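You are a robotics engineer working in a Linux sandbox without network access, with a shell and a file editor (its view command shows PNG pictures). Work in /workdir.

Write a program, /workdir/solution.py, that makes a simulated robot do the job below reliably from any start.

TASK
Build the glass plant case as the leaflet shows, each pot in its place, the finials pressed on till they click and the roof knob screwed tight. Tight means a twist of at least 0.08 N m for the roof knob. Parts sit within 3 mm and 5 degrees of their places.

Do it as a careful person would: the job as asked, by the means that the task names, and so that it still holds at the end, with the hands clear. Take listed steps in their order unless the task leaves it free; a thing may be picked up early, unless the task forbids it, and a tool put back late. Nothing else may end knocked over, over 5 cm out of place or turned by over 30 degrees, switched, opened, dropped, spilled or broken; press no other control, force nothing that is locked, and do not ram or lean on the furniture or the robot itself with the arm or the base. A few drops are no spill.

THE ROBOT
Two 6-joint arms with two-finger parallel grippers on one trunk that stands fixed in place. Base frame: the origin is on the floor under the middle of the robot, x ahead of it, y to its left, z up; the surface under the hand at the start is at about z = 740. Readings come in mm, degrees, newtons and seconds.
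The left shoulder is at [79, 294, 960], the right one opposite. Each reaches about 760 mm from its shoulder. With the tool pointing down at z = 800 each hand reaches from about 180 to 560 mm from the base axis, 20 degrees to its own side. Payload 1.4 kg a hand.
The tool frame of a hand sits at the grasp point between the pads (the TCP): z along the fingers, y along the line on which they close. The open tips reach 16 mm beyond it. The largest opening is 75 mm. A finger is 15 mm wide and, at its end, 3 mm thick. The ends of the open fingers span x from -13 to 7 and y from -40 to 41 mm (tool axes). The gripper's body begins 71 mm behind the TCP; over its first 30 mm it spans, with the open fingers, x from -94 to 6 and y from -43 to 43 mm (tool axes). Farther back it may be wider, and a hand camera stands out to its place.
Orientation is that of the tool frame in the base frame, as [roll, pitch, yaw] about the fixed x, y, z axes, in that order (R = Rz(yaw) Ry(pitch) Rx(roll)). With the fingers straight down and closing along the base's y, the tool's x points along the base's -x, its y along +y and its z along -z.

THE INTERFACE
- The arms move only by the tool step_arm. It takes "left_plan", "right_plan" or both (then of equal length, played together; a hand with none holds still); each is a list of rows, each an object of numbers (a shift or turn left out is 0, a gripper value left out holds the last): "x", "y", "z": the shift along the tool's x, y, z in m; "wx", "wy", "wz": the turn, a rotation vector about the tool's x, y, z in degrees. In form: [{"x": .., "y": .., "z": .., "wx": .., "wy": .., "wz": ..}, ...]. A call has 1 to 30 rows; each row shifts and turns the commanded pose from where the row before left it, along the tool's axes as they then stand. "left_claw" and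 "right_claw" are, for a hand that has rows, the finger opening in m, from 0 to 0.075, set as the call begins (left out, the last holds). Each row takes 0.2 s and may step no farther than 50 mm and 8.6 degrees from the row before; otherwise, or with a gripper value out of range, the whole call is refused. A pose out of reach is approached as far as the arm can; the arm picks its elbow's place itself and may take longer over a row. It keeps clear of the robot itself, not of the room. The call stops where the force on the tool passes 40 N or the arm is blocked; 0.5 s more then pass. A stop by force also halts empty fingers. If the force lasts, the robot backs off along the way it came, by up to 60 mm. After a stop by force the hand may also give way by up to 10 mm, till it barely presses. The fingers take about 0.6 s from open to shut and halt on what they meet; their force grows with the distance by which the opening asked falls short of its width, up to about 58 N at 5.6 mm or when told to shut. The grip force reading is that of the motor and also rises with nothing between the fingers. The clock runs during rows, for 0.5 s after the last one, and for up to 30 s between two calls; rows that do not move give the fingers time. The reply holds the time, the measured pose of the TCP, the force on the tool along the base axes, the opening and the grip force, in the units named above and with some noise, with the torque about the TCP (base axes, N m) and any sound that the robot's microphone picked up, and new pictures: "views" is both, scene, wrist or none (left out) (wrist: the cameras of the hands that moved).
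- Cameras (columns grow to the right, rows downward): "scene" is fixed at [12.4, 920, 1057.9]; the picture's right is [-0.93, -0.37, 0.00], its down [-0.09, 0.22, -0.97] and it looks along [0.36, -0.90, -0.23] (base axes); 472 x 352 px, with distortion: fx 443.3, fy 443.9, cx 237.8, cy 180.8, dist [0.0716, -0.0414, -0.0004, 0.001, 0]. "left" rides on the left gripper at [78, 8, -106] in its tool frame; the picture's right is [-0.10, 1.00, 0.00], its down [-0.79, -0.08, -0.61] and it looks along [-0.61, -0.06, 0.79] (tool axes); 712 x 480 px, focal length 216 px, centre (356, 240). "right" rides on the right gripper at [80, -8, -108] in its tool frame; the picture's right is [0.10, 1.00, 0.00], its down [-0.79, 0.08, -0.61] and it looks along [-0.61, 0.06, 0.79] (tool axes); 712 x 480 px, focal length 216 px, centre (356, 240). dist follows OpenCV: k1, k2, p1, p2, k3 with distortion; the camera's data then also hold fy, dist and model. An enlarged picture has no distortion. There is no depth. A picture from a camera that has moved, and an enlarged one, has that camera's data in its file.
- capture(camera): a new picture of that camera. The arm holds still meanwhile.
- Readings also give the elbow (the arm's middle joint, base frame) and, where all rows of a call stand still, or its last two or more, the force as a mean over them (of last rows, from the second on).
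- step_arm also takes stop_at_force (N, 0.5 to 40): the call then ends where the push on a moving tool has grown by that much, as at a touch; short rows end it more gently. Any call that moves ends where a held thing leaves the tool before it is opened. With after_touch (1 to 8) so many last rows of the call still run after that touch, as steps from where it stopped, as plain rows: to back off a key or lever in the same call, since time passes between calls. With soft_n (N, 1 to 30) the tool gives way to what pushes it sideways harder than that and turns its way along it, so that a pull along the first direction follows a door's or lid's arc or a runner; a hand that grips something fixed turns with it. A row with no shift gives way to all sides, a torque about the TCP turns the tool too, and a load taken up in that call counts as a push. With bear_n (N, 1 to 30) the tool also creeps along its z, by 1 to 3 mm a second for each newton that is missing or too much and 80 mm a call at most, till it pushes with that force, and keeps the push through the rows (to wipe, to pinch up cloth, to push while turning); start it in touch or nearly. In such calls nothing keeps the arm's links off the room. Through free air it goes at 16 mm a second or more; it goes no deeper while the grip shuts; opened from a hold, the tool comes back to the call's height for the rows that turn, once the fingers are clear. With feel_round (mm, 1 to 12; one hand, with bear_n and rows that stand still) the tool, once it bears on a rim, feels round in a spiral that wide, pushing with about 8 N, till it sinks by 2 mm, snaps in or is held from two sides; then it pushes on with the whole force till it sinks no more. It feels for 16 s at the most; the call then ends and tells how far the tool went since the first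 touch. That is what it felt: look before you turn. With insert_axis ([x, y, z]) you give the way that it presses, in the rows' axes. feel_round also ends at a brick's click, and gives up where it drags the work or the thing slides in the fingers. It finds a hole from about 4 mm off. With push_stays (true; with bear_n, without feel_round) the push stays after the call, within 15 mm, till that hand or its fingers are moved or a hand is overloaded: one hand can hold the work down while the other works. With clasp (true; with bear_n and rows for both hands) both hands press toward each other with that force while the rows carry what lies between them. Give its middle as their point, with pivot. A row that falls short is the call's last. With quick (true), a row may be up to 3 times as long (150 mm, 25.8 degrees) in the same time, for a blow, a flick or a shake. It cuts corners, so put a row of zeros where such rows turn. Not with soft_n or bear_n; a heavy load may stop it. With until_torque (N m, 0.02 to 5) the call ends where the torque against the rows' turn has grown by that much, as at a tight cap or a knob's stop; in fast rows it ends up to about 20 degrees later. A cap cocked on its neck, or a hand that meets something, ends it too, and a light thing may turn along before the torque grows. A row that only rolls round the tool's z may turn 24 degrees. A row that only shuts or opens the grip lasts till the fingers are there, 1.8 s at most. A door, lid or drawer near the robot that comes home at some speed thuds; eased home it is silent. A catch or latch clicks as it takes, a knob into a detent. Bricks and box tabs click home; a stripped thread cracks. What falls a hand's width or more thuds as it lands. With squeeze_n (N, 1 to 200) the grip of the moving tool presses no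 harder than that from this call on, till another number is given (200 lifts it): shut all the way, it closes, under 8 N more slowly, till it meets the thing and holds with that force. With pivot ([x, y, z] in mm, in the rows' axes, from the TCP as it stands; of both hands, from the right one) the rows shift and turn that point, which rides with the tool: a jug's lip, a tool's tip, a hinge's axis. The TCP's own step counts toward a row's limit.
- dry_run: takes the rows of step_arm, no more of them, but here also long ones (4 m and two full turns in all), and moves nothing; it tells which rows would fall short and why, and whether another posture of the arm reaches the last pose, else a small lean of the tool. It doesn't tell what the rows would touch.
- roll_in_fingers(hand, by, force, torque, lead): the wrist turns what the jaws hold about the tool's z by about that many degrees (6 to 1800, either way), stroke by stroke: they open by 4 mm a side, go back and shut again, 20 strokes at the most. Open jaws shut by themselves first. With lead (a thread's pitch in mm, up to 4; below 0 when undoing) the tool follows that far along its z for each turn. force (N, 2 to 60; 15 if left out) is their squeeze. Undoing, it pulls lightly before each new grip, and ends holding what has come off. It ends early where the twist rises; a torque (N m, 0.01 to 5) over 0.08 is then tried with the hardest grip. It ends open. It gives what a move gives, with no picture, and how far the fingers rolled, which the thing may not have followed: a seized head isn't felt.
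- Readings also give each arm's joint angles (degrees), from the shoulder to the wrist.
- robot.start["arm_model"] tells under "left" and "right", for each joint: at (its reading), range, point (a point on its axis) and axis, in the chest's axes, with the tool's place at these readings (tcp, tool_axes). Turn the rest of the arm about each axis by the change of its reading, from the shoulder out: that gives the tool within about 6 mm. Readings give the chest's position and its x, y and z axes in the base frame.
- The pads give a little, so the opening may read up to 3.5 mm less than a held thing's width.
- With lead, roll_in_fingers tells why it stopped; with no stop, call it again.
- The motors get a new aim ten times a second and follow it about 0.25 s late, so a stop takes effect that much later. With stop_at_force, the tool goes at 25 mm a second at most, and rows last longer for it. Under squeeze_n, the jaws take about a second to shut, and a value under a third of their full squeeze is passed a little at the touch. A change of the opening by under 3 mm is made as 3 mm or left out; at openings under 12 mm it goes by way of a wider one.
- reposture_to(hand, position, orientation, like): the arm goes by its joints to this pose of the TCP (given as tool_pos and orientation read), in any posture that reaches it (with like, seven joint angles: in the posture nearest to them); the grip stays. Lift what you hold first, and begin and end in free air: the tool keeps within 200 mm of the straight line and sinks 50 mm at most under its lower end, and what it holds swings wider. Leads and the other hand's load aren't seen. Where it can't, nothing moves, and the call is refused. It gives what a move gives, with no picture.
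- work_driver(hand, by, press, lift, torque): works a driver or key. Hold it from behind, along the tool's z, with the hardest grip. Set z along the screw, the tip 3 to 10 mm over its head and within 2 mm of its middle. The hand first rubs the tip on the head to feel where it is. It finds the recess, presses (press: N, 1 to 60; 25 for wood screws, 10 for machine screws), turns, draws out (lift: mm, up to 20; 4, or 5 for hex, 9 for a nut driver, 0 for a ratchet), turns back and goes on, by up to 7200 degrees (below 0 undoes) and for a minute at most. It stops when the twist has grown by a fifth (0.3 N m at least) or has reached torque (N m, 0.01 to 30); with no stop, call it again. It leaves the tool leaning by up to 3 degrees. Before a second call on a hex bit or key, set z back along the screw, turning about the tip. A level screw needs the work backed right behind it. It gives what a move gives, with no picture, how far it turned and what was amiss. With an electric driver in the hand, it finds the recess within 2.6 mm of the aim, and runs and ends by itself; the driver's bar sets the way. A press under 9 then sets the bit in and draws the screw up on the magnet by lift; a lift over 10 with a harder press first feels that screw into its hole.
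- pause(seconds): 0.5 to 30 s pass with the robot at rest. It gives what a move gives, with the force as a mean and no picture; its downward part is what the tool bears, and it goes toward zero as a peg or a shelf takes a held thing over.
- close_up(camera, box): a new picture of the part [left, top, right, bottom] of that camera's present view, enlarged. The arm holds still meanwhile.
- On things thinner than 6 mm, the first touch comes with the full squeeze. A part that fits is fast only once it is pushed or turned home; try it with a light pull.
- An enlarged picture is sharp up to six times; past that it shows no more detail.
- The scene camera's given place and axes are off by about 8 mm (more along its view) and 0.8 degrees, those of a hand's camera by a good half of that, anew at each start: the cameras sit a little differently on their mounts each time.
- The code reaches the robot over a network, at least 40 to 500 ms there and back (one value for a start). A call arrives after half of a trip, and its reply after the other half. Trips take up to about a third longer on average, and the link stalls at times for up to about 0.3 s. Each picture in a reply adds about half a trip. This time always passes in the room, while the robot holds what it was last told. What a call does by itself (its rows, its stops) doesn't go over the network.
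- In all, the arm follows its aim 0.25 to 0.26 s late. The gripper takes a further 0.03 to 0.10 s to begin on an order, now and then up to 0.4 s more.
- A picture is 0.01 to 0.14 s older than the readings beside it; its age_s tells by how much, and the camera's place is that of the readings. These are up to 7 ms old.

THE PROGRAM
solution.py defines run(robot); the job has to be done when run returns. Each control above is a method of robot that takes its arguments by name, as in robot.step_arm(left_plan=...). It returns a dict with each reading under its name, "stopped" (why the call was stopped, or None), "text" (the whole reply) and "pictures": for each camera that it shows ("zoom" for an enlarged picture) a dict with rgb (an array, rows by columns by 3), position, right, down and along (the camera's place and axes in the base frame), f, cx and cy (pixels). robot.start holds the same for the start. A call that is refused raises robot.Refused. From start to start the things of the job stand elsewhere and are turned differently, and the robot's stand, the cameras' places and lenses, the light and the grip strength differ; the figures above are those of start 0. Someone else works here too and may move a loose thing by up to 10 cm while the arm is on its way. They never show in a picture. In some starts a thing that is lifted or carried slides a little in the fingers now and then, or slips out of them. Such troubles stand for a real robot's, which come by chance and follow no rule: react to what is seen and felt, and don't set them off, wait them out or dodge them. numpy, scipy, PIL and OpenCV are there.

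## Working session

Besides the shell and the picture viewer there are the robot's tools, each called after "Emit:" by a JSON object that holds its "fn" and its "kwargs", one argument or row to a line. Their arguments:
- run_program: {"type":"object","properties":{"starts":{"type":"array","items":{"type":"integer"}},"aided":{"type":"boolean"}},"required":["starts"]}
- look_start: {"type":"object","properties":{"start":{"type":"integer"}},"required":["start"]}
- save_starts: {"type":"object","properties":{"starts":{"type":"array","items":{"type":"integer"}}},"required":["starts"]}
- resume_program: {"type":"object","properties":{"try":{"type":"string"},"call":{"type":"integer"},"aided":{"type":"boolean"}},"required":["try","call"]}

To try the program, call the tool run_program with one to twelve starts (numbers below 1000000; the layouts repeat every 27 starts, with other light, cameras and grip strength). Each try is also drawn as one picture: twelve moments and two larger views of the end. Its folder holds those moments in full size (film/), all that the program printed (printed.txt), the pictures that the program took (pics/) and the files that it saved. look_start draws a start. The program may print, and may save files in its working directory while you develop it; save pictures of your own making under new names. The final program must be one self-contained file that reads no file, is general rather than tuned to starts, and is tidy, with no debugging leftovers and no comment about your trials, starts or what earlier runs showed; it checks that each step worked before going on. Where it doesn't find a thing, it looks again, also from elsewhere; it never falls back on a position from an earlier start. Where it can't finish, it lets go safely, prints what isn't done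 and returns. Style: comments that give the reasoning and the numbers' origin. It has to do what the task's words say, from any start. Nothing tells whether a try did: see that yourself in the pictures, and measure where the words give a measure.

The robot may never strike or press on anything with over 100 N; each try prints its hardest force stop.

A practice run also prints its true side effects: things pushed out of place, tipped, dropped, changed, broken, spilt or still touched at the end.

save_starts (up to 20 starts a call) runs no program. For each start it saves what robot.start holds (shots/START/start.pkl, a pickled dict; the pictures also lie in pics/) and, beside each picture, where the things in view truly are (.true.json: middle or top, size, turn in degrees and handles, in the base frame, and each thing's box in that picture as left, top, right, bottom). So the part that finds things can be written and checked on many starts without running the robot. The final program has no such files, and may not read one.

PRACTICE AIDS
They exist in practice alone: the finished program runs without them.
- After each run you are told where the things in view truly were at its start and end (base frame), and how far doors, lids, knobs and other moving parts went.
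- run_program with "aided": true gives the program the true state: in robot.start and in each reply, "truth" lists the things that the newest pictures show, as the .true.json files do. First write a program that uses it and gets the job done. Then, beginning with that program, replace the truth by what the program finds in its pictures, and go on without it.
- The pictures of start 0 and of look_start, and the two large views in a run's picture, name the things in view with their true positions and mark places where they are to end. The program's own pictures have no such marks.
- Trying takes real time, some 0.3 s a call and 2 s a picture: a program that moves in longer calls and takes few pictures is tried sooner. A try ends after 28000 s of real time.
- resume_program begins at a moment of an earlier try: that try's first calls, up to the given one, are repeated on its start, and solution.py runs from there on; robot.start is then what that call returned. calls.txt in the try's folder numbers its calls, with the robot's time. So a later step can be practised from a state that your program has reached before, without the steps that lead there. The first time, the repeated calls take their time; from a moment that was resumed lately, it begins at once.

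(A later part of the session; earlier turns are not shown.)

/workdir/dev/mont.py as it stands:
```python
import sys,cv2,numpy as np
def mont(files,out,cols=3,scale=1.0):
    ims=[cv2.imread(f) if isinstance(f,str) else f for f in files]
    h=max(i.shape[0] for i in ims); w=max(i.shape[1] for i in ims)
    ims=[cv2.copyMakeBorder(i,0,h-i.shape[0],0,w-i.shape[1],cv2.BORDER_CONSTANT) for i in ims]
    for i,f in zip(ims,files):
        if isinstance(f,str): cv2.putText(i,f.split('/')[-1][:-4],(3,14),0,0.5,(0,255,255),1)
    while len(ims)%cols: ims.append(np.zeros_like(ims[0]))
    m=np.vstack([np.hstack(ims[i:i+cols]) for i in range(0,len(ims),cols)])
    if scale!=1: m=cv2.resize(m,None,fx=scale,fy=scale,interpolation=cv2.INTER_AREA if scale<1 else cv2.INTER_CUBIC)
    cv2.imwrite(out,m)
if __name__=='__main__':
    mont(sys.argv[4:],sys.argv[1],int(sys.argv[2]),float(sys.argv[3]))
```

```bash
cd /workdir && sed -n '/STEP 9/,/STEP 11/p' runs/016_start0/trace.txt | grep "mv\|STEP" | cut -c1-120 | sed -n '7,200p'; python3 dev/mont.py pics/m.png 1 1 runs/016_start0/f023.jpg runs/016_start0/f024.jpg runs/016_start0/f015.jpg
```

```text
[285 261s]       mv 5 at [ 443.8  -371.77  888.05] lag [-1.78  0.19 -2.05] rot 0.3 F [-0.4  0.9 -2.2] w 15.1
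[286 269s]       mv 20 at [284.13 119.78 883.98] lag [-0.6  -0.59 -3.13] rot 0.5 F [-2.1 -2.1 -0.5] w 15.1
[289 274s]       mv 3 at [284.03 119.91 876.55] lag [-1.99 -0.3  -2.63] rot 0.7 F [2.  4.5 2.6] w 15.1
[290 276s]       mv 2 at [286.02 119.58 877.91] lag [-1.39 -0.81 -3.13] rot 0.5 F [ 2.1  3.3 -0.7] w 15.1
[291 278s]       mv 2 at [286.42 120.91 880.2 ] lag [-0.99  0.07 -1.74] rot 0.3 F [-0.6 -1.2 -1.6] w 15.1
[292 280s]       mv 2 at [286.22 120.92 880.49] lag [-0.9   0.57 -0.75] rot 0.3 F [ 0.1  0.2 -1. ] w 15.1
[293 282s]       mv 2 at [285.12 120.32 879.38] lag [-1.86  0.46 -0.95] rot 0.4 F [ 1.   1.7 -0.1] w 15.1
[294 284s]       mv 2 at [286.13 119.99 878.69] lag [-1.48  0.22 -1.51] rot 0.3 F [ 0.6  1.1 -0.6] w 15.1
[295 286s]       mv 3 at [286.05 119.06 869.7 ] lag [-1.55 -0.69 -1.52] rot 0.4 F [-0.4 -0.2  0.8] w 15.1
[296 288s]       mv 3 at [285.87 119.13 860.29] lag [-1.71 -0.6  -1.95] rot 0.4 F [-0.2  1.1  0. ] w 15.1
[297 291s]       mv 3 at [285.78 119.19 857.69] lag [-1.79 -0.52  4.01] rot 0.3 F [1.1 0.6 9.9] w 15.1
[298 294s]       mv 3 at [285.78 119.36 857.12] lag [-1.78 -0.32  6.41] rot 0.3 F [-0.1 -1.4 14.8] w 15.1
[299 296s]       mv 2 at [284.87 120.09 858.02] lag [-0.89  0.75  1.88] rot 0.1 F [ 0.2 -1.1  8.1] w 15.1
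[300 301s]       mv 9 at [284.73  92.08 911.3 ] lag [ 0.34 -0.39 -2.25] rot 0.2 F [-1.7 -1.6 -1.6] w 24.5
[300 301s] STEP 10 the posts
[301 303s]       mv 15 at [ 397.78 -361.72  928.17] lag [-2.71  2.27 -3.08] rot 0.3 F [ 2.5  0.1 -0.3] w 24.5
[303 307s]       mv 4 at [ 477.33 -370.94  918.39] lag [-1.45  1.63  0.72] rot 0.2 F [-5.2  0.2 -1. ] w 30.2
[305 310s]       mv 5 at [ 488.63 -371.15  858.85] lag [-1.27  0.71 -1.6 ] rot 0.3 F [-0.6  0.2  1.7] w 30.2
[306 311s]       mv 2 at [ 490.74 -371.56  860.33] lag [-0.05  0.8  -1.24] rot 0.1 F [-0.9  0.1  0.4] w 30.2
[307 312s]       mv 1 at [ 490.84 -371.56  860.34] lag [ 0.05  0.8  -1.23] rot 0.2 F [-0.3 -0.2  2.1] w 15.5
[308 314s]       mv 5 at [ 491.05 -372.26  888.53] lag [ 0.28  0.1  -2.06] rot 0.1 F [-1.1  0.2 -1.9] w 15.5
[309 319s]       mv 18 at [282.83  12.14 889.27] lag [-0.03  0.99  1.35] rot 0.5 F [ 0.1  0.5 -1.1] w 15.5
[312 325s]       mv 3 at [285.56  11.67 880.89] lag [0.56 0.42 1.09] rot 0.2 F [-0.3  0.  -0.3] w 15.5
[313 326s]       mv 2 at [283.96  10.66 878.49] lag [-0.64 -0.29 -0.56] rot 0.3 F [ 0.9  2.1 -0.3] w 15.5
[314 328s]       mv 2 at [284.56  11.16 879.  ] lag [-0.77 -0.2  -0.97] rot 0.4 F [-1.7 -0.3 -0.9] w 15.5
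[315 329s]       mv 3 at [284.67  11.61 875.71] lag [-0.65  0.27  4.72] rot 0.5 F [ 1.   1.5 13.9] w 15.5
[316 332s]       mv 4 at [285.35  11.54 885.49] lag [ 0.35  0.29 -3.31] rot 0.2 F [ 0.3  0.7 -1.9] w 15.5
[317 334s]       mv 2 at [283.64  10.06 885.6 ] lag [ 0.45 -0.38 -3.25] rot 0.4 F [ 1.9  1.9 -0.5] w 15.5
[320 339s]       mv 3 at [284.06  11.28 879.68] lag [-0.83  0.24 -0.69] rot 0.4 F [-0.4 -0.8  0.4] w 15.5
[321 341s]       mv 2 at [284.46  11.27 879.79] lag [-1.01  0.4  -1.06] rot 0.5 F [-0.7 -1.3 -1.2] w 15.1
[322 343s]       mv 3 at [283.87  11.01 875.5 ] lag [-1.59  0.16  3.63] rot 0.2 F [ 1.   1.6 12.8] w 15.1
[323 346s]       mv 3 at [282.85   9.48 873.66] lag [-2.59 -1.35 10.77] rot 0.2 F [-2.  -1.2 26.4] w 15.1
[324 350s]       mv 4 at [283.94  11.99 887.28] lag [-0.95  0.95 -2.09] rot 0.1 F [-1.1 -1.2 -0.6] w 15.1
[325 353s]       mv 2 at [282.32   9.09 887.02] lag [-0.89 -0.91 -2.21] rot 0.4 F [-1.7 -2.  -1.9] w 15.1
[328 358s]       mv 3 at [282.65  11.4  880.01] lag [-1.58 -0.04 -0.36] rot 0.1 F [ 0.  -0.9 -0.5] w 15.1
[329 360s]       mv 2 at [282.95  11.19 879.41] lag [-2.38 -0.27 -1.21] rot 0.3 F [-1.7 -1.5  0. ] w 15.1
[330 362s]       mv 2 at [284.36  11.87 879.21] lag [-1.86  0.24 -2.09] rot 0.4 F [-1.9 -3.4 -0.7] w 15.1
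[331 365s]       mv 3 at [284.97  11.51 875.81] lag [-1.23 -0.1   3.5 ] rot 0.5 F [ 0.   1.5 11.1] w 15.1
[332 368s]       mv 3 at [283.96  10.28 873.84] lag [-2.23 -1.3  10.51] rot 0.4 F [-0.9 -1.1 25.9] w 15.1
[333 371s]       mv 4 at [282.43  11.41 887.31] lag [-1.8  -0.03 -2.06] rot 0.1 F [ 0.7 -0.9 -2.3] w 15.1
[334 372s]       mv 2 at [281.42   9.61 887.01] lag [-1.76 -0.32 -2.23] rot 0.5 F [ 1.5  2.3 -1.2] w 15.1
[337 377s]       mv 3 at [283.25  11.59 879.61] lag [-1.01  0.51 -0.45] rot 0.3 F [-0.2 -0.1 -0.4] w 15.1
[338 379s]       mv 2 at [283.75  10.66 878.74] lag [-1.21 -0.05 -1.64] rot 0.3 F [ 2.   2.7 -0.7] w 15.1
[339 381s]       mv 2 at [283.75  11.07 879.44] lag [-1.56  0.08 -1.87] rot 0.3 F [-0.7 -0.7 -0.7] w 15.1
[340 383s]       mv 2 at [283.75  11.17 879.53] lag [-1.91  0.18 -2.21] rot 0.4 F [-0.3 -0.2 -0.9] w 15.1
[341 384s]       mv 2 at [283.94  11.27 879.66] lag [-2.07  0.36 -2.45] rot 0.1 F [1.3 0.6 0.1] w 15.1
[342 387s]       mv 3 at [282.66  10.07 871.25] lag [-3.34 -0.82 -1.88] rot 0.4 F [-0.7 -1.1  0.4] w 15.1
[343 389s]       mv 3 at [283.08   9.75 863.25] lag [-2.9  -1.12 -0.9 ] rot 0.5 F [-0.2 -0.5  1.7] w 15.1
[344 392s]       mv 4 at [283.18   8.68 858.78] lag [-2.79 -2.17  4.22] rot 0.5 F [-0.9 -1.2 13.4] w 15.1
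[345 394s]       mv 3 at [282.58   9.28 858.26] lag [-3.37 -1.54  6.68] rot 0.5 F [ 0.  -0.2 18.2] w 15.1
[346 397s]       mv 2 at [281.88   9.71 859.27] lag [-0.69  0.45  2.  ] rot 0.3 F [1.6 0.8 9.2] w 15.1
[347 401s]       mv 9 at [280.54  -2.35 917.72] lag [-0.61  1.04 -2.17] rot 0.2 F [-0.3  0.  -0.6] w 24.5
[347 401s] STEP 11 the panes
```

View /workdir/pics/m.png

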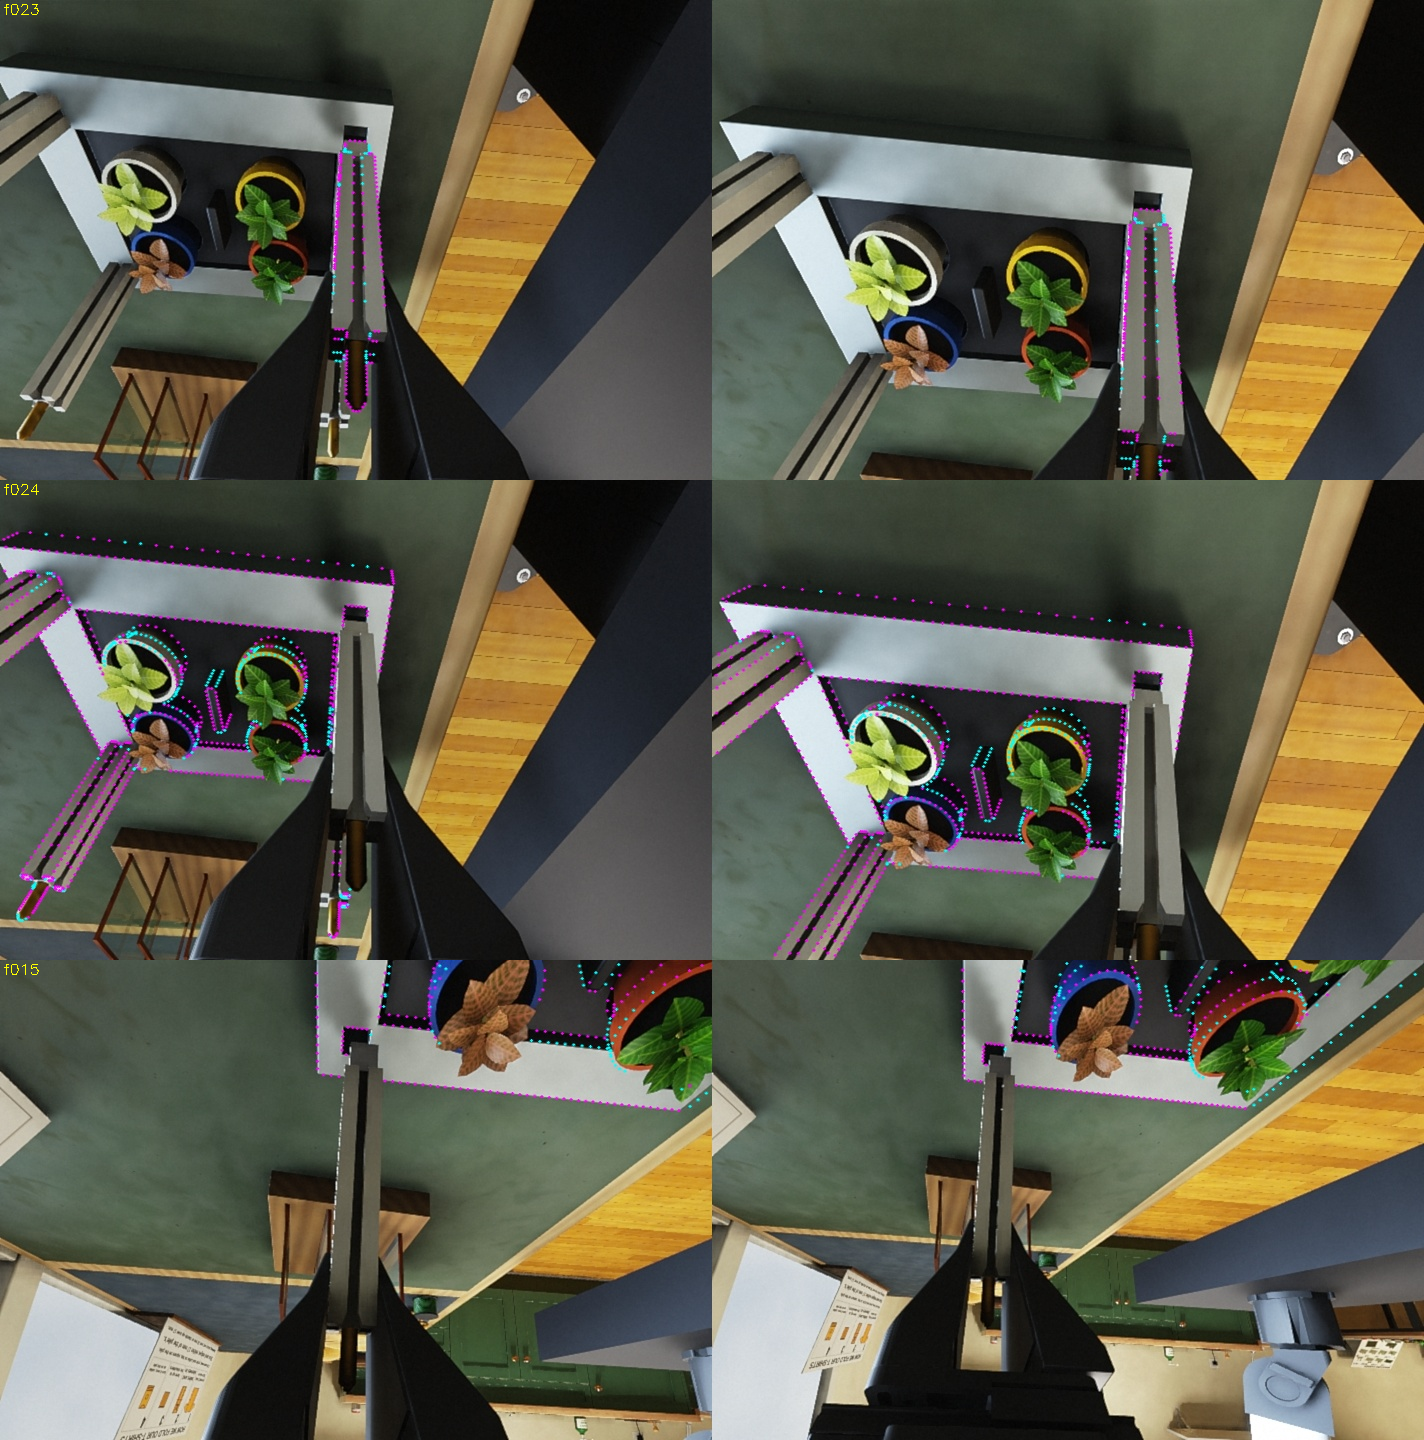

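```bash
cd /workdir && ls && ls dev dev/src && wc -l dev/src/*
```

```text
dev
pics
runs
shots
solution.py
start0
dev:
base.py
build.py
cal.pkl
cfg.json
cfg.py
err3.pkl
exp1.py
exp2.py
exp3.py
fit0.py
layouts.py
lib.py
m_cal.py
m_cal2.py
m_finger.py
m_parts.py
m_plat.py
m_plinth.py
m_small.py
meas.py
mont.py
ortho.py
parts0.py
showlog.py
src
t_cal.py
t_cal2.py
t_det.py
t_det2.py
t_first.py
t_kin.py
t_route.py
t_self.py
t_site.py
t_sur.py
x1.py
x2.py
x3.py
x_err.py
xcommon.py
xdev.py

dev/src:
00_head.py
10_geom.py
20_kin.py
30_parts.py
35_kinds.py
40_vision.py
42_search.py
45_calib.py
50_arm.py
60_bench.py
65_survey.py
70_plan.py
75_hands.py
80_job.py
   11 dev/src/00_head.py
  239 dev/src/10_geom.py
  128 dev/src/20_kin.py
  181 dev/src/30_parts.py
   79 dev/src/35_kinds.py
  211 dev/src/40_vision.py
  111 dev/src/42_search.py
   49 dev/src/45_calib.py
  118 dev/src/50_arm.py
  170 dev/src/60_bench.py
  232 dev/src/65_survey.py
  199 dev/src/70_plan.py
  141 dev/src/75_hands.py
   82 dev/src/80_job.py
 1951 total
```

```bash
cd /workdir && cat dev/src/00_head.py dev/src/10_geom.py dev/src/20_kin.py dev/src/30_parts.py
```

```text
"""Builds the glass plant case as its leaflet shows."""

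import copy
import functools
import itertools

import cv2
import numpy as np
from numpy.linalg import norm
from scipy.optimize import least_squares
from scipy.spatial.transform import Rotation


# ---------------------------------------------------------------------------------------------
# Geometry. Lengths are in mm and angles in degrees. A pose is a 4 x 4 matrix, or a stack of them.
# ---------------------------------------------------------------------------------------------

X_AXIS, Y_AXIS, Z_AXIS = np.eye(3)


def shift(x=0.0, y=0.0, z=0.0):
    x, y, z = np.broadcast_arrays(x, y, z)
    T = np.tile(np.eye(4), x.shape + (1, 1))
    T[..., :3, 3] = np.stack([x, y, z], -1)
    return T


def turn(axis, degrees):
    """Rotation about a unit axis through the origin."""
    a = np.radians(np.asarray(degrees, float))[..., None, None]
    K = np.zeros((4, 4))
    K[:3, :3] = np.cross(np.eye(3), axis)
    return np.eye(4) + np.sin(a) * K + (1 - np.cos(a)) * (K @ K)


def flat_pose(x, y, z, yaw):
    return shift(x, y, z) @ turn(Z_AXIS, yaw)


def inverse(T):
    out = np.zeros_like(T)
    out[..., :3, :3] = np.swapaxes(T[..., :3, :3], -1, -2)
    out[..., :3, 3] = -(out[..., :3, :3] @ T[..., :3, 3:])[..., 0]
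    out[..., 3, 3] = 1
    return out


def apply(T, points):
    return np.asarray(points, float) @ np.swapaxes(T[..., :3, :3], -1, -2) + T[..., None, :3, 3]


def place_of(T, point):
    return T[..., :3, :3] @ np.asarray(point, float) + T[..., :3, 3]


def from_vector(v):
    """The pose for a shift v[:3] and a rotation vector v[3:]."""
    v = np.asarray(v, float)
    T = shift(v[..., 0], v[..., 1], v[..., 2])
    T[..., :3, :3] = Rotation.from_rotvec(np.radians(v[..., 3:])).as_matrix()
    return T


def to_vector(T):
    turned = np.degrees(Rotation.from_matrix(T[..., :3, :3]).as_rotvec())
    return np.concatenate([T[..., :3, 3], turned], -1)


def between(A, B, part):
    """The poses that lie the given parts of the straight way from A to B."""
    return A @ from_vector(np.multiply.outer(part, to_vector(inverse(A) @ B)))


def gap(A, B):
    """Distance and angle between two poses."""
    v = to_vector(inverse(A) @ B)
    return norm(v[..., :3], axis=-1), norm(v[..., 3:], axis=-1)


def raised(T, height):
    return shift(z=height) @ T


def yaw_of(T):
    return bearing(T[..., 0])


def lean_of(T):
    return np.degrees(np.arccos(np.clip(T[..., 2, 2], -1, 1)))


def unit(v):
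    v = np.asarray(v, float)
    return v / (norm(v, axis=-1, keepdims=True) + 1e-12)


def wrapped(degrees):
    return (degrees + 180) % 360 - 180


def bearing(way):
    return np.degrees(np.arctan2(way[..., 1], way[..., 0]))


def combinations(*choices):
    return np.array(list(itertools.product(*choices)), float).T


def pointing(point, heading=0.0, tilt=0.0, side=0.0, back=0.0):
    """The tool, `back` mm short of a point: upright with its camera behind it as seen along the
    heading, then with its tips swung ahead by `tilt` and to the left by `side`."""
    return (shift(*point) @ turn(Z_AXIS, heading) @ turn(Y_AXIS, np.negative(tilt)) @ turn(X_AXIS, side)
            @ turn(Y_AXIS, 180) @ shift(z=np.negative(back)))


# A convex solid is a list of planes (nx, ny, nz, d) with n . p + d < 0 inside. All solids have
# the same number of planes, padded by repeats, so that many can be tested at once.
PLANES = 10


def solid(planes):
    return np.resize(np.asarray(planes, float), (PLANES, 4))


def box(x0, x1, y0, y1, z0, z1):
    (x0, x1), (y0, y1), (z0, z1) = sorted((x0, x1)), sorted((y0, y1)), sorted((z0, z1))
    return solid([[-1, 0, 0, x0], [1, 0, 0, -x1], [0, -1, 0, y0], [0, 1, 0, -y1],
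                  [0, 0, -1, z0], [0, 0, 1, -z1]])


def block(half_x, half_y, z0, z1, x=0.0, y=0.0):
    return box(x - half_x, x + half_x, y - half_y, y + half_y, z0, z1)


def walls(outer_x, outer_y, inner_x, inner_y, z0, z1):
    """The four sides of a rectangular ring."""
    return ([box(-outer_x, outer_x, s * inner_y, s * outer_y, z0, z1) for s in (1, -1)]
            + [box(s * inner_x, s * outer_x, -outer_y, outer_y, z0, z1) for s in (1, -1)])


def cone(r0, z0, r1, z1):
    """An eight-sided stand-in for a truncated cone about z, with its corners on the circles."""
    a = np.radians(np.arange(8) * 45.0)
    r0, r1 = r0 * np.cos(np.pi / 8), r1 * np.cos(np.pi / 8)
    slope = (r1 - r0) / (z1 - z0)
    sides = np.c_[np.cos(a), np.sin(a), np.full(8, -slope), np.full(8, slope * z0 - r0)]
    return solid(np.vstack([sides / np.hypot(1, slope), [0, 0, -1, z0], [0, 0, 1, -z1]]))


def bar(a, b, half):
    """A square bar from point a to point b."""
    along = unit(np.subtract(b, a))
    side = unit(np.cross(along, Z_AXIS if abs(along[2]) < 0.9 else X_AXIS))
    T = shift(*a)
    T[:3, :3] = np.c_[side, np.cross(along, side), along]
    return block(half, half, 0, norm(np.subtract(b, a))) @ inverse(T)


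def depth_outside(solids, points):
    """How far each point lies outside the nearest solid (a little less near corners)."""
    if len(solids) == 0:
        return np.full(points.shape[:-1], 1e3)
    flat = np.c_[points.reshape(-1, 3), np.ones(points.size // 3)].astype(np.float32)
    planes = np.swapaxes(solids, 0, 1).astype(np.float32)
    worst = planes[0] @ flat.T
    for plane in planes[1:]:
        np.maximum(worst, plane @ flat.T, out=worst)
    return worst.min(0).reshape(points.shape[:-1])


def hidden(solids, eye, points, grow):
    """Which points the solids, each grown by `grow`, hide from the eye."""
    out = np.zeros(len(points), bool)
    rays = (points - eye).T.astype(np.float32)
    batch = max(1, 20000 // max(len(points), 1))
    for first in range(0, len(solids), batch):
        planes = solids[first:first + batch].astype(np.float32)
        at_eye = (planes[..., :3] @ eye.astype(np.float32) + planes[..., 3] - grow)[..., None]
        rate = planes[..., :3] @ rays
        crossing = -at_eye / np.where(np.abs(rate) < 1e-6, 1e-6, rate)
        enters = np.where(rate <= -1e-6, crossing, 0).max(1)
        leaves = np.where(rate > -1e-6, crossing, 1).min(1)
        out |= (enters < np.minimum(leaves, 1)).any(0)
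    return out


# An edge is kept as sample points, each a row (x, y, z, and the edge's direction there).

def line(a, b, step=4.0):
    a, b = np.asarray(a, float), np.asarray(b, float)
    length = norm(b - a)
    count = max(2, int(round(length / step)))
    margin = min(0.15, 1.0 / length)  # corners are left out: their gradient has no one direction
    part = margin + (1 - 2 * margin) * (np.arange(count) + 0.5) / count
    return np.c_[a + part[:, None] * (b - a), np.tile(unit(b - a), (count, 1))]


def outline(corners, step=4.0):
    return np.vstack([line(a, b, step) for a, b in zip(corners, np.roll(corners, -1, 0))])


CORNERS = ((1, 1), (-1, 1), (-1, -1), (1, -1))


def rectangle(half_x, half_y, z, step=4.0, x=0.0, y=0.0):
    return outline([(x + a * half_x, y + b * half_y, z) for a, b in CORNERS], step)


def uprights(half_x, half_y, z0, z1, step=4.0):
    return np.vstack([line((a * half_x, b * half_y, z0), (a * half_x, b * half_y, z1), step)
                      for a, b in CORNERS])


def circle(radius, z, count=24, x=0.0, y=0.0):
    a = np.arange(count) * 2 * np.pi / count
    c, s = np.cos(a), np.sin(a)
    return np.c_[x + radius * c, y + radius * s, np.full(count, z), -s, c, 0 * c]


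class Turned:
    """A surface turned about z from the profile [(r, z), ...], whose outline depends on the eye."""

    def __init__(self, profile, step=1.5):
        points = np.array(profile, float)
        ways = unit(np.diff(points, axis=0))
        flanks = [line((*a, 0), (*b, 0), step) for a, b in zip(points, points[1:]) if a[1] != b[1]]
        self.flanks = np.vstack(flanks)[:, [0, 1, 3, 4]]
        rims = [(circle(r, z, max(8, round(5 * r / step))), [*before, *after])
                for (r, z), before, after in zip(points[1:], ways, ways[1:])]
        self.rims = np.vstack([np.zeros((0, 10))]
                              + [np.c_[rim, np.tile(sides, (len(rim), 1))] for rim, sides in rims])

    def outline(self, eye):
        """Edge samples where the line of sight grazes a flank, or a rim between a flank that
        faces the eye and one that faces away."""
        x, y, z = self.rims[:, :3].T
        outwards = (x * (eye[0] - x) + y * (eye[1] - y)) / np.hypot(x, y)
        faces = self.rims[:, [7, 9]] * outwards[:, None] > self.rims[:, [6, 8]] * (eye[2] - z)[:, None]
        rows = [self.rims[faces[:, 0] != faces[:, 1], :6]]
        r, z, dr, dz = self.flanks.T
        cosine = (r + dr / dz * (eye[2] - z)) / max(np.hypot(eye[0], eye[1]), 1e-6)
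        for side in (1, -1):
            a = np.arctan2(eye[1], eye[0]) + side * np.arccos(np.clip(cosine, -1, 1))
            c, s = np.cos(a), np.sin(a)
            rows.append(np.c_[r * c, r * s, z, dr * c, dr * s, dz][np.abs(cosine) < 0.97])
        return np.vstack(rows)


def moved_edges(T, edges):
    return np.c_[apply(T, edges[:, :3]), edges[:, 3:] @ T[:3, :3].T]


# ---------------------------------------------------------------------------------------------
# The arm's kinematics, and the difference between where it is read and where it is
# ---------------------------------------------------------------------------------------------

class Kinematics:
    """Joints 2 to 4 are parallel and the axes of 5 and 6 meet, so the inverse has a closed form."""

    HOME = np.array([0.0, 0.0, 0.0, 0.0, 90.0, 0.0])  # stretched straight up, facing ahead

    def __init__(self, model, chest):
        real = [i for i, axis in enumerate(model["axis"]) if norm(axis) > 0.5]
        self.limits = np.array(model["range"])[real]
        self.zero = np.array(model["at"])[real]
        self.axes = unit(np.array(model["axis"])[real])
        self.points = np.array(model["point"])[real] + chest
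        self.tool = shift(*np.add(model["tcp"], chest))
        self.tool[:3, :3] = Rotation.from_matrix(np.array(model["tool_axes"]).T).as_matrix()
        # Restate the model at HOME, where every axis lies along an axis of the base.
        links = self.links(self.HOME)
        self.axes = np.round([link[:3, :3] @ axis for link, axis in zip(links, self.axes)])
        self.points = np.array([place_of(link, p) for link, p in zip(links, self.points)])
        self.tool = links[-1] @ self.tool
        self.tool[:3, :3] = np.round(self.tool[:3, :3])
        self.zero = self.HOME
        self.base = self.points[0, :2]
        self.points[:, 1] = self.base[1]
        self.points[4:] = (self.points[5, 0], self.base[1], self.points[4, 2])

    def links(self, q):
        """How each link has moved from the model's posture."""
        q = np.asarray(q, float)
        out, T = [], np.eye(4)
        for i, (axis, point) in enumerate(zip(self.axes, self.points)):
            step = turn(axis, q[..., i] - self.zero[i])
            step[..., :3, 3] = point - step[..., :3, :3] @ point
            T = T @ step
            out.append(T)
        return out

    def forward(self, q):
        return self.links(q)[-1] @ self.tool

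    def joints_for(self, T):
        """Joint angles for tool poses, elbow up. Out of reach, the elbow's angle falls below
        its straight value, which `slack` then reports."""
        shoulder, elbow, fourth, wrist = self.points[1:5]
        moved = T @ inverse(self.tool)
        centre = place_of(moved, wrist)
        out_x, out_y = centre[..., 0] - self.base[0], centre[..., 1] - self.base[1]
        heading = np.degrees(np.arctan2(out_y, out_x))
        R = turn(Z_AXIS, -heading) @ moved  # = Ry(pitch) Rx(side) Rz(roll)
        pitch = np.arctan2(R[..., 0, 2], R[..., 2, 2]) % (2 * np.pi)
        side = -np.degrees(np.arcsin(np.clip(R[..., 1, 2], -1, 1)))
        roll = np.degrees(np.arctan2(R[..., 1, 0], R[..., 1, 1]))
        hand_x, _, hand_z = wrist - fourth
        far = (np.hypot(out_x, out_y) + self.base[0] - shoulder[0]
               - hand_x * np.cos(pitch) - hand_z * np.sin(pitch))
        high = centre[..., 2] - shoulder[2] + hand_x * np.sin(pitch) - hand_z * np.cos(pitch)
        upper, lower = elbow - shoulder, fourth - elbow
        a, b = norm(upper), norm(lower)
        cosine = (far ** 2 + high ** 2 - a * a - b * b) / (2 * a * b)
        bend = np.arccos(np.clip(cosine, -1, 1))
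        q2 = np.arctan2(far, high) - np.arctan2(b * np.sin(bend), a + b * np.cos(bend))
        q3 = bend - np.arctan2(lower[0], lower[2]) - np.maximum(cosine - 1, 0)
        return np.stack([heading * self.axes[0, 2], np.degrees(q2), np.degrees(q3),
                         np.degrees(pitch - q2 - q3), self.HOME[4] + side * self.axes[4, 0],
                         roll * self.axes[5, 2]], -1)

    def slack(self, q):
        """Degrees left to the nearest limit. The elbow is straight at 14, where the arm can no
        longer move outwards, so its limit is taken at 24."""
        low = np.maximum(self.limits[:, 0], [-180, -180, 24, -180, -180, -180])
        return np.minimum(q - low, self.limits[:, 1] - q).min(-1)

    def gravity(self, q, load):
        """Rough torques (N m) on the joints from the arm's weight and a load (kg) at the TCP.
        Only their pattern matters: the give per N m is fitted."""
        links = self.links(q)
        p, tool = self.points, self.tool
        masses = [(1, 1.4, (p[1] + p[2]) / 2), (2, 1.0, (p[2] + p[3]) / 2), (3, 0.45, p[3]),
                  (4, 0.4, p[4]), (5, 0.7, place_of(tool, (-40, 0, -90))), (5, load, tool[:3, 3])]
        torques = np.zeros(np.shape(q))
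        for j in range(1, 6):
            axis, pivot = links[j][..., :3, :3] @ self.axes[j], place_of(links[j], p[j])
            for link, mass, centre in masses:
                if link >= j:
                    lever = place_of(links[link], centre) - pivot
                    turning = lever[..., 0] * axis[..., 1] - lever[..., 1] * axis[..., 0]
                    torques[..., j] += np.multiply(mass, 9.81e-3) * turning
        return torques


class ArmModel:
    """True joint angle = reading + offset + give x gravity torque + play on gravity's side.
    The arm's foot and the hand camera's mount are each a little off as well."""

    OFFSET, GIVE, PLAY, FOOT, MOUNT = (slice(i, i + 6) for i in range(0, 30, 6))
    # What is expected before anything is seen: the brief's "2 to 6 degrees" shared among the
    # joints, and its 5 mm and half a degree for the camera.
    SPREAD = np.array([3, 3, 3, 3, 3, 3] + [0.01, 0.06, 0.1, 0.5, 0.6, 0.6]
                      + [0.01, 0.01, 0.01, 0.15, 0.15, 0.01] + [5, 5, 5, 0.8, 0.8, 0.5]
                      + [4, 4, 7, 0.4, 0.4, 0.4])

    def __init__(self, kinematics, mount):
        self.kin = kinematics
        self.given_mount = mount
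        self.errors = np.zeros(len(self.SPREAD))

    def mount(self):
        return self.given_mount @ from_vector(self.errors[self.MOUNT])

    def foot(self):
        centre = shift(*self.kin.points[1])
        return centre @ from_vector(self.errors[self.FOOT]) @ inverse(centre)

    def joint_errors(self, q, load):
        torque, e = self.kin.gravity(q, load), self.errors
        return e[self.OFFSET] + e[self.GIVE] * torque + e[self.PLAY] * np.tanh(torque / 0.1)

    def true_pose(self, q, load=0.0):
        return self.foot() @ self.kin.forward(q + self.joint_errors(q, load))

    def joints_for(self, T, load=0.0):
        """The joint readings at which the tool truly has the pose T."""
        true = self.kin.joints_for(inverse(self.foot()) @ T)
        return true - self.joint_errors(true - self.errors[self.OFFSET], load)


# ---------------------------------------------------------------------------------------------
# The parts and the hand. Sizes were measured in close-up pictures. A part's origin is the middle
# of its foot, with z up and x along its long side.
# ---------------------------------------------------------------------------------------------

TABLE = 740.0


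class Shape:
    """Edges to see a thing by, and solids to keep clear of; `opaque` are those that hide edges."""

    def __init__(self, edges, solids, turned=None, opaque=None):
        self.edges = np.vstack([np.zeros((0, 6)), *edges])
        self.solids = np.array(solids)
        self.opaque = self.solids if opaque is None else np.reshape(opaque, (-1, PLANES, 4))
        self.turned = turned
        points = np.vstack([self.edges[:, :3], turned.rims[:, :3]]) if turned else self.edges[:, :3]
        low, high = points.min(0), points.max(0)
        self.middle = (low + high) / 2
        self.bounds = box(*np.transpose([low - 1, high + 1]).ravel())
        self.filling = combinations(*(np.linspace(a, b, 2 + int((b - a) / 20)) for a, b in zip(low, high))).T
        self.radius = norm(points - self.middle, axis=1).max()
        self.hull = points[np.unique((points / 8).round(), axis=0, return_index=True)[1]]

    def edges_from(self, eye):
        """The edges that face the eye. The solids are shrunk, since the edges lie on them."""
        edges = np.vstack([self.edges, self.turned.outline(eye)]) if self.turned else self.edges
        return edges[~hidden(self.opaque, eye, edges[:, :3], -0.12)]


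class Group:
    """Several shapes, each at its pose, that are looked for as one."""

    def __init__(self, members):
        self.members = members
        self.opaque = np.concatenate([shape.opaque @ inverse(T) for shape, T in members])

    def edges_from(self, eye):
        edges = np.vstack([moved_edges(T, shape.edges_from(place_of(inverse(T), eye)))
                           for shape, T in self.members])
        return edges[~hidden(self.opaque, eye, edges[:, :3], -0.12)] if self.members[1:] else edges


def slab_edges(half_x, half_y, z0, z1):
    return [rectangle(half_x, half_y, z1), rectangle(half_x, half_y, z0, 8),
            uprights(half_x, half_y, z0, z1)]


SOCKETS = [(80 * a, 55 * b) for a, b in CORNERS]
GRID_HOLES = [(36 * a, 22 * b) for a, b in CORNERS]


def plinth_shape():
    edges = slab_edges(98, 73, 0, 24) + [rectangle(71.2, 46.1, 24), rectangle(71.2, 46.1, 6, 7)]
    edges += [rectangle(6.26, 6.26, 24, 2.5, x, y) for x, y in SOCKETS]
    return Shape(edges, walls(98, 73, 71.2, 46.1, 0, 24) + [block(98, 73, 0, 6)])


def grid_shape():
    edges = [rectangle(69.5, 44.5, 14), rectangle(69.5, 44.5, 11, 10), rectangle(2.8, 16, 36, 3),
             uprights(2.8, 16, 14, 36)] + [circle(17, 14, 24, x, y) for x, y in GRID_HOLES]
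    return Shape(edges, [block(69.5, 44.5, 11, 14), block(2.8, 16, 14, 36)])


def pot_shape():
    """The plant's leaves spread as wide as the rim and hide the inside."""
    body = [cone(12.5, 0, 17, 29), cone(19, 29, 19, 38)]
    return Shape([circle(19, 38, 40)], body + [cone(15, 38, 15, 66)],
                 Turned([(0, 0), (12.5, 0), (17, 29), (19, 29), (19, 38)], 2),
                 opaque=body + [cone(17, 44, 14, 56)])


def post_shape():
    edges = [uprights(8, 8, 17, 127), uprights(6, 6, 2, 17, 3), rectangle(6, 6, 0, 3)]
    opaque = [block(4, 4, 17, 127), block(6, 6, 0, 17), cone(2.95, 127, 2.95, 145)]
    for a, b in CORNERS:
        edges += [line((8 * a, 1.95 * b, 17), (8 * a, 1.95 * b, 120), 8),
                  line((1.95 * a, 8 * b, 17), (1.95 * a, 8 * b, 120), 8),
                  rectangle(2.3, 2.3, 127, 1.5, 5.7 * a, 5.7 * b),
                  line((8 * a, 1.95 * b, 17), (8 * a, 8 * b, 17), 1.5),
                  line((1.95 * a, 8 * b, 17), (8 * a, 8 * b, 17), 1.5)]
        opaque += [box(1.95 * a, 8 * a, 1.95 * b, 8 * b, 17, 120),
                   box(3.4 * a, 8 * a, 3.4 * b, 8 * b, 120, 127)]
    return Shape(edges, [block(8, 8, 0, 127), block(3, 3, 127, 148)],
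                 Turned([(2.95, 127), (2.95, 145), (1.2, 148), (0, 148)]), opaque)


def pane_shape(half):
    inner = half - 4.5  # the glass has a red-brown border
    edges = [rectangle(half, 1.5, 108, 3), rectangle(half, 1.5, 0, 6), uprights(half, 1.5, 0, 108),
             uprights(inner, 1.5, 4.5, 103.5, 6)]
    edges += [line((-inner, y, z), (inner, y, z), 6) for y in (1.5, -1.5) for z in (4.5, 103.5)]
    # In the hand a pane is seen edge on, and only its corners tell where it is in its own plane.
    edges += [line((x, -1.4, z), (x, 1.4, z), 0.35) for x in (half, -half) for z in (0, 108)]
    border = [block(half, 1.5, 103.5, 108), block(half, 1.5, 0, 4.5)]
    border += [box(s * half, s * inner, -1.5, 1.5, 0, 108) for s in (1, -1)]
    return Shape(edges, [block(half, 1.5, 0, 108)], opaque=border)


def frame_shape():
    edges = slab_edges(92, 67, 0, 10) + [rectangle(67.9, 42.9, 10), rectangle(67.9, 42.9, 0, 8)]
    return Shape(edges + [circle(3.5, 10, 12, x, y) for x, y in SOCKETS],
                 walls(92, 67, 67.9, 42.9, 0, 10))


def roof_shape():
    edges = [rectangle(72, 47, 9), rectangle(72, 47, 6, 8), rectangle(63, 38, 9),
             rectangle(10, 10, 61, 2), uprights(10, 10, 47, 61, 2)]
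    rim, hub = walls(72, 47, 63, 38, 6, 9), block(10, 10, 45, 61)
    ribs = [bar((64 * a, 39 * b, 9), (8 * a, 8 * b, 47), 1.5) for a, b in CORNERS]
    slopes = np.array([[38, 0, 56, -3090], [-38, 0, 56, -3090], [0, 38, 31, -1870], [0, -38, 31, -1870],
                       [0, 0, -1, 0], [0, 0, 1, -47], [1, 0, 0, -72], [-1, 0, 0, -72],
                       [0, 1, 0, -47], [0, -1, 0, -47]], float)
    glass = solid(slopes / norm(slopes[:, :3], axis=1, keepdims=True))
    return Shape(edges, [block(72, 47, 6, 9), glass, hub, block(3, 3, 61, 71)],
                 Turned([(2.9, 61), (2.9, 70), (1.9, 71), (0, 71)]), rim + ribs + [hub])


def turned_shape(profile):
    solids = [cone(*a, *b) for a, b in zip(profile, profile[1:]) if a[1] < b[1]]
    return Shape([], solids, Turned([(0, 0), *profile, (0, profile[-1][1])], 1.0))


def holder_shape(half_x, half_y, height):
    return Shape(slab_edges(half_x, half_y, 0, height), [block(half_x, half_y, 0, height)])


def easel_shape():
    """The leaflet's board, which leans back by 30 degrees."""
    edges = [line((0, -210, 3), (0, 210, 3), 14)] + [line((0, y, 3), (75, y, 133)) for y in (210, -210)]
    body = solid([[-0.866, 0, 0.5, -1.5], [0, 1, 0, -210], [0, -1, 0, -210], [0, 0, 1, -265],
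                  [1, 0, 0, -190], [0, 0, -1, 0]])
    return Shape(edges, [body])


# Cross-sections of a finger from its tip back: z, x of its back, thickness. Its front is at x = 6.3.
FINGER = np.array([(15.5, -6, 2.8), (-12, -28, 7.6), (-42, -58, 20), (-62, -90, 30), (-73, -90, 30)])


def finger_shape(width):
    """The fingers' edges that the hand's own camera sees, in the tool frame."""
    edges = np.vstack([line((6.2, 2.66, 14.7), (6.2, 7.52, -12.2), 1.7),
                       line((6.2, 7.52, -12.2), (6.2, 20.06, -42), 2.5),
                       line((6.2, 0.05, 14.7), (-5.8, 0.05, 15), 1.3),
                       line((-5.8, 0.05, 15), (-28, 0.38, -12), 2.5),
                       line((6.2, 0.3, 14.7), (6.2, 2.6, 14.7), 0.7)])
    edges[:, 1] += width / 2
    return Shape([edges, edges * [1, -1, 1, 1, -1, 1]], [], opaque=[])


def hand_solids(width):
    """What the hand hides from its own camera."""
    solids = [box(-94, 8, -50, 50, -101, -71), block(30, 30, -200, -100, x=-44)]
    for (z0, x0, u0), (z1, x1, u1) in zip(FINGER, FINGER[1:]):
        back, thick = (x1 - x0) / (z1 - z0), (u1 - u0) / (z1 - z0)
        for s in (1, -1):
            planes = np.array([[1, 0, 0, -6.3], [-1, 0, back, x0 - back * z0], [0, -s, 0, width / 2],
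                               [0, s, -thick, thick * z0 - u0 - width / 2], [0, 0, 1, -z0], [0, 0, -1, z1]])
            solids.append(solid(planes / norm(planes[:, :3], axis=1, keepdims=True)))
    return np.array(solids)


@functools.cache
def hand_spheres(width, camera):
    """Rows (x, y, z, radius) that fill the fingers, the gripper's body, the wrist and the camera.
    They grow away from the fingertips, by what a turn of 3 degrees would move them."""
    rows, z = [], 14.0
    while z > -70:
        back, thick = (np.interp(-z, -FINGER[:, 0], FINGER[:, k]) for k in (1, 2))
        r = thick / 2
        for x in np.linspace(6.3 - r, back + r, int((6.3 - back) / max(1.5 * r, 3)) + 1):
            rows += [(x, s * (width / 2 + r), z, r) for s in (1, -1)]
        z -= max(1.4 * r, 3)
    rows += [(x, y, -86, 16) for x in np.linspace(-80, -8, 5) for y in np.linspace(-40, 40, 5)]
    rows += [(-44, 0, z, 36) for z in (-120, -150, -180)] + [(-85, 0, -135, 25)]
    rows += [(camera[0] + 10, camera[1], camera[2] - 12, 24)]
    rows = np.array(rows + [(x, camera[1], -125, 10) for x in (0, 18, 36, 54)])
    rows[:, 3] += 0.05 * np.hypot(rows[:, 0], rows[:, 2] - 10)
    return rows
```

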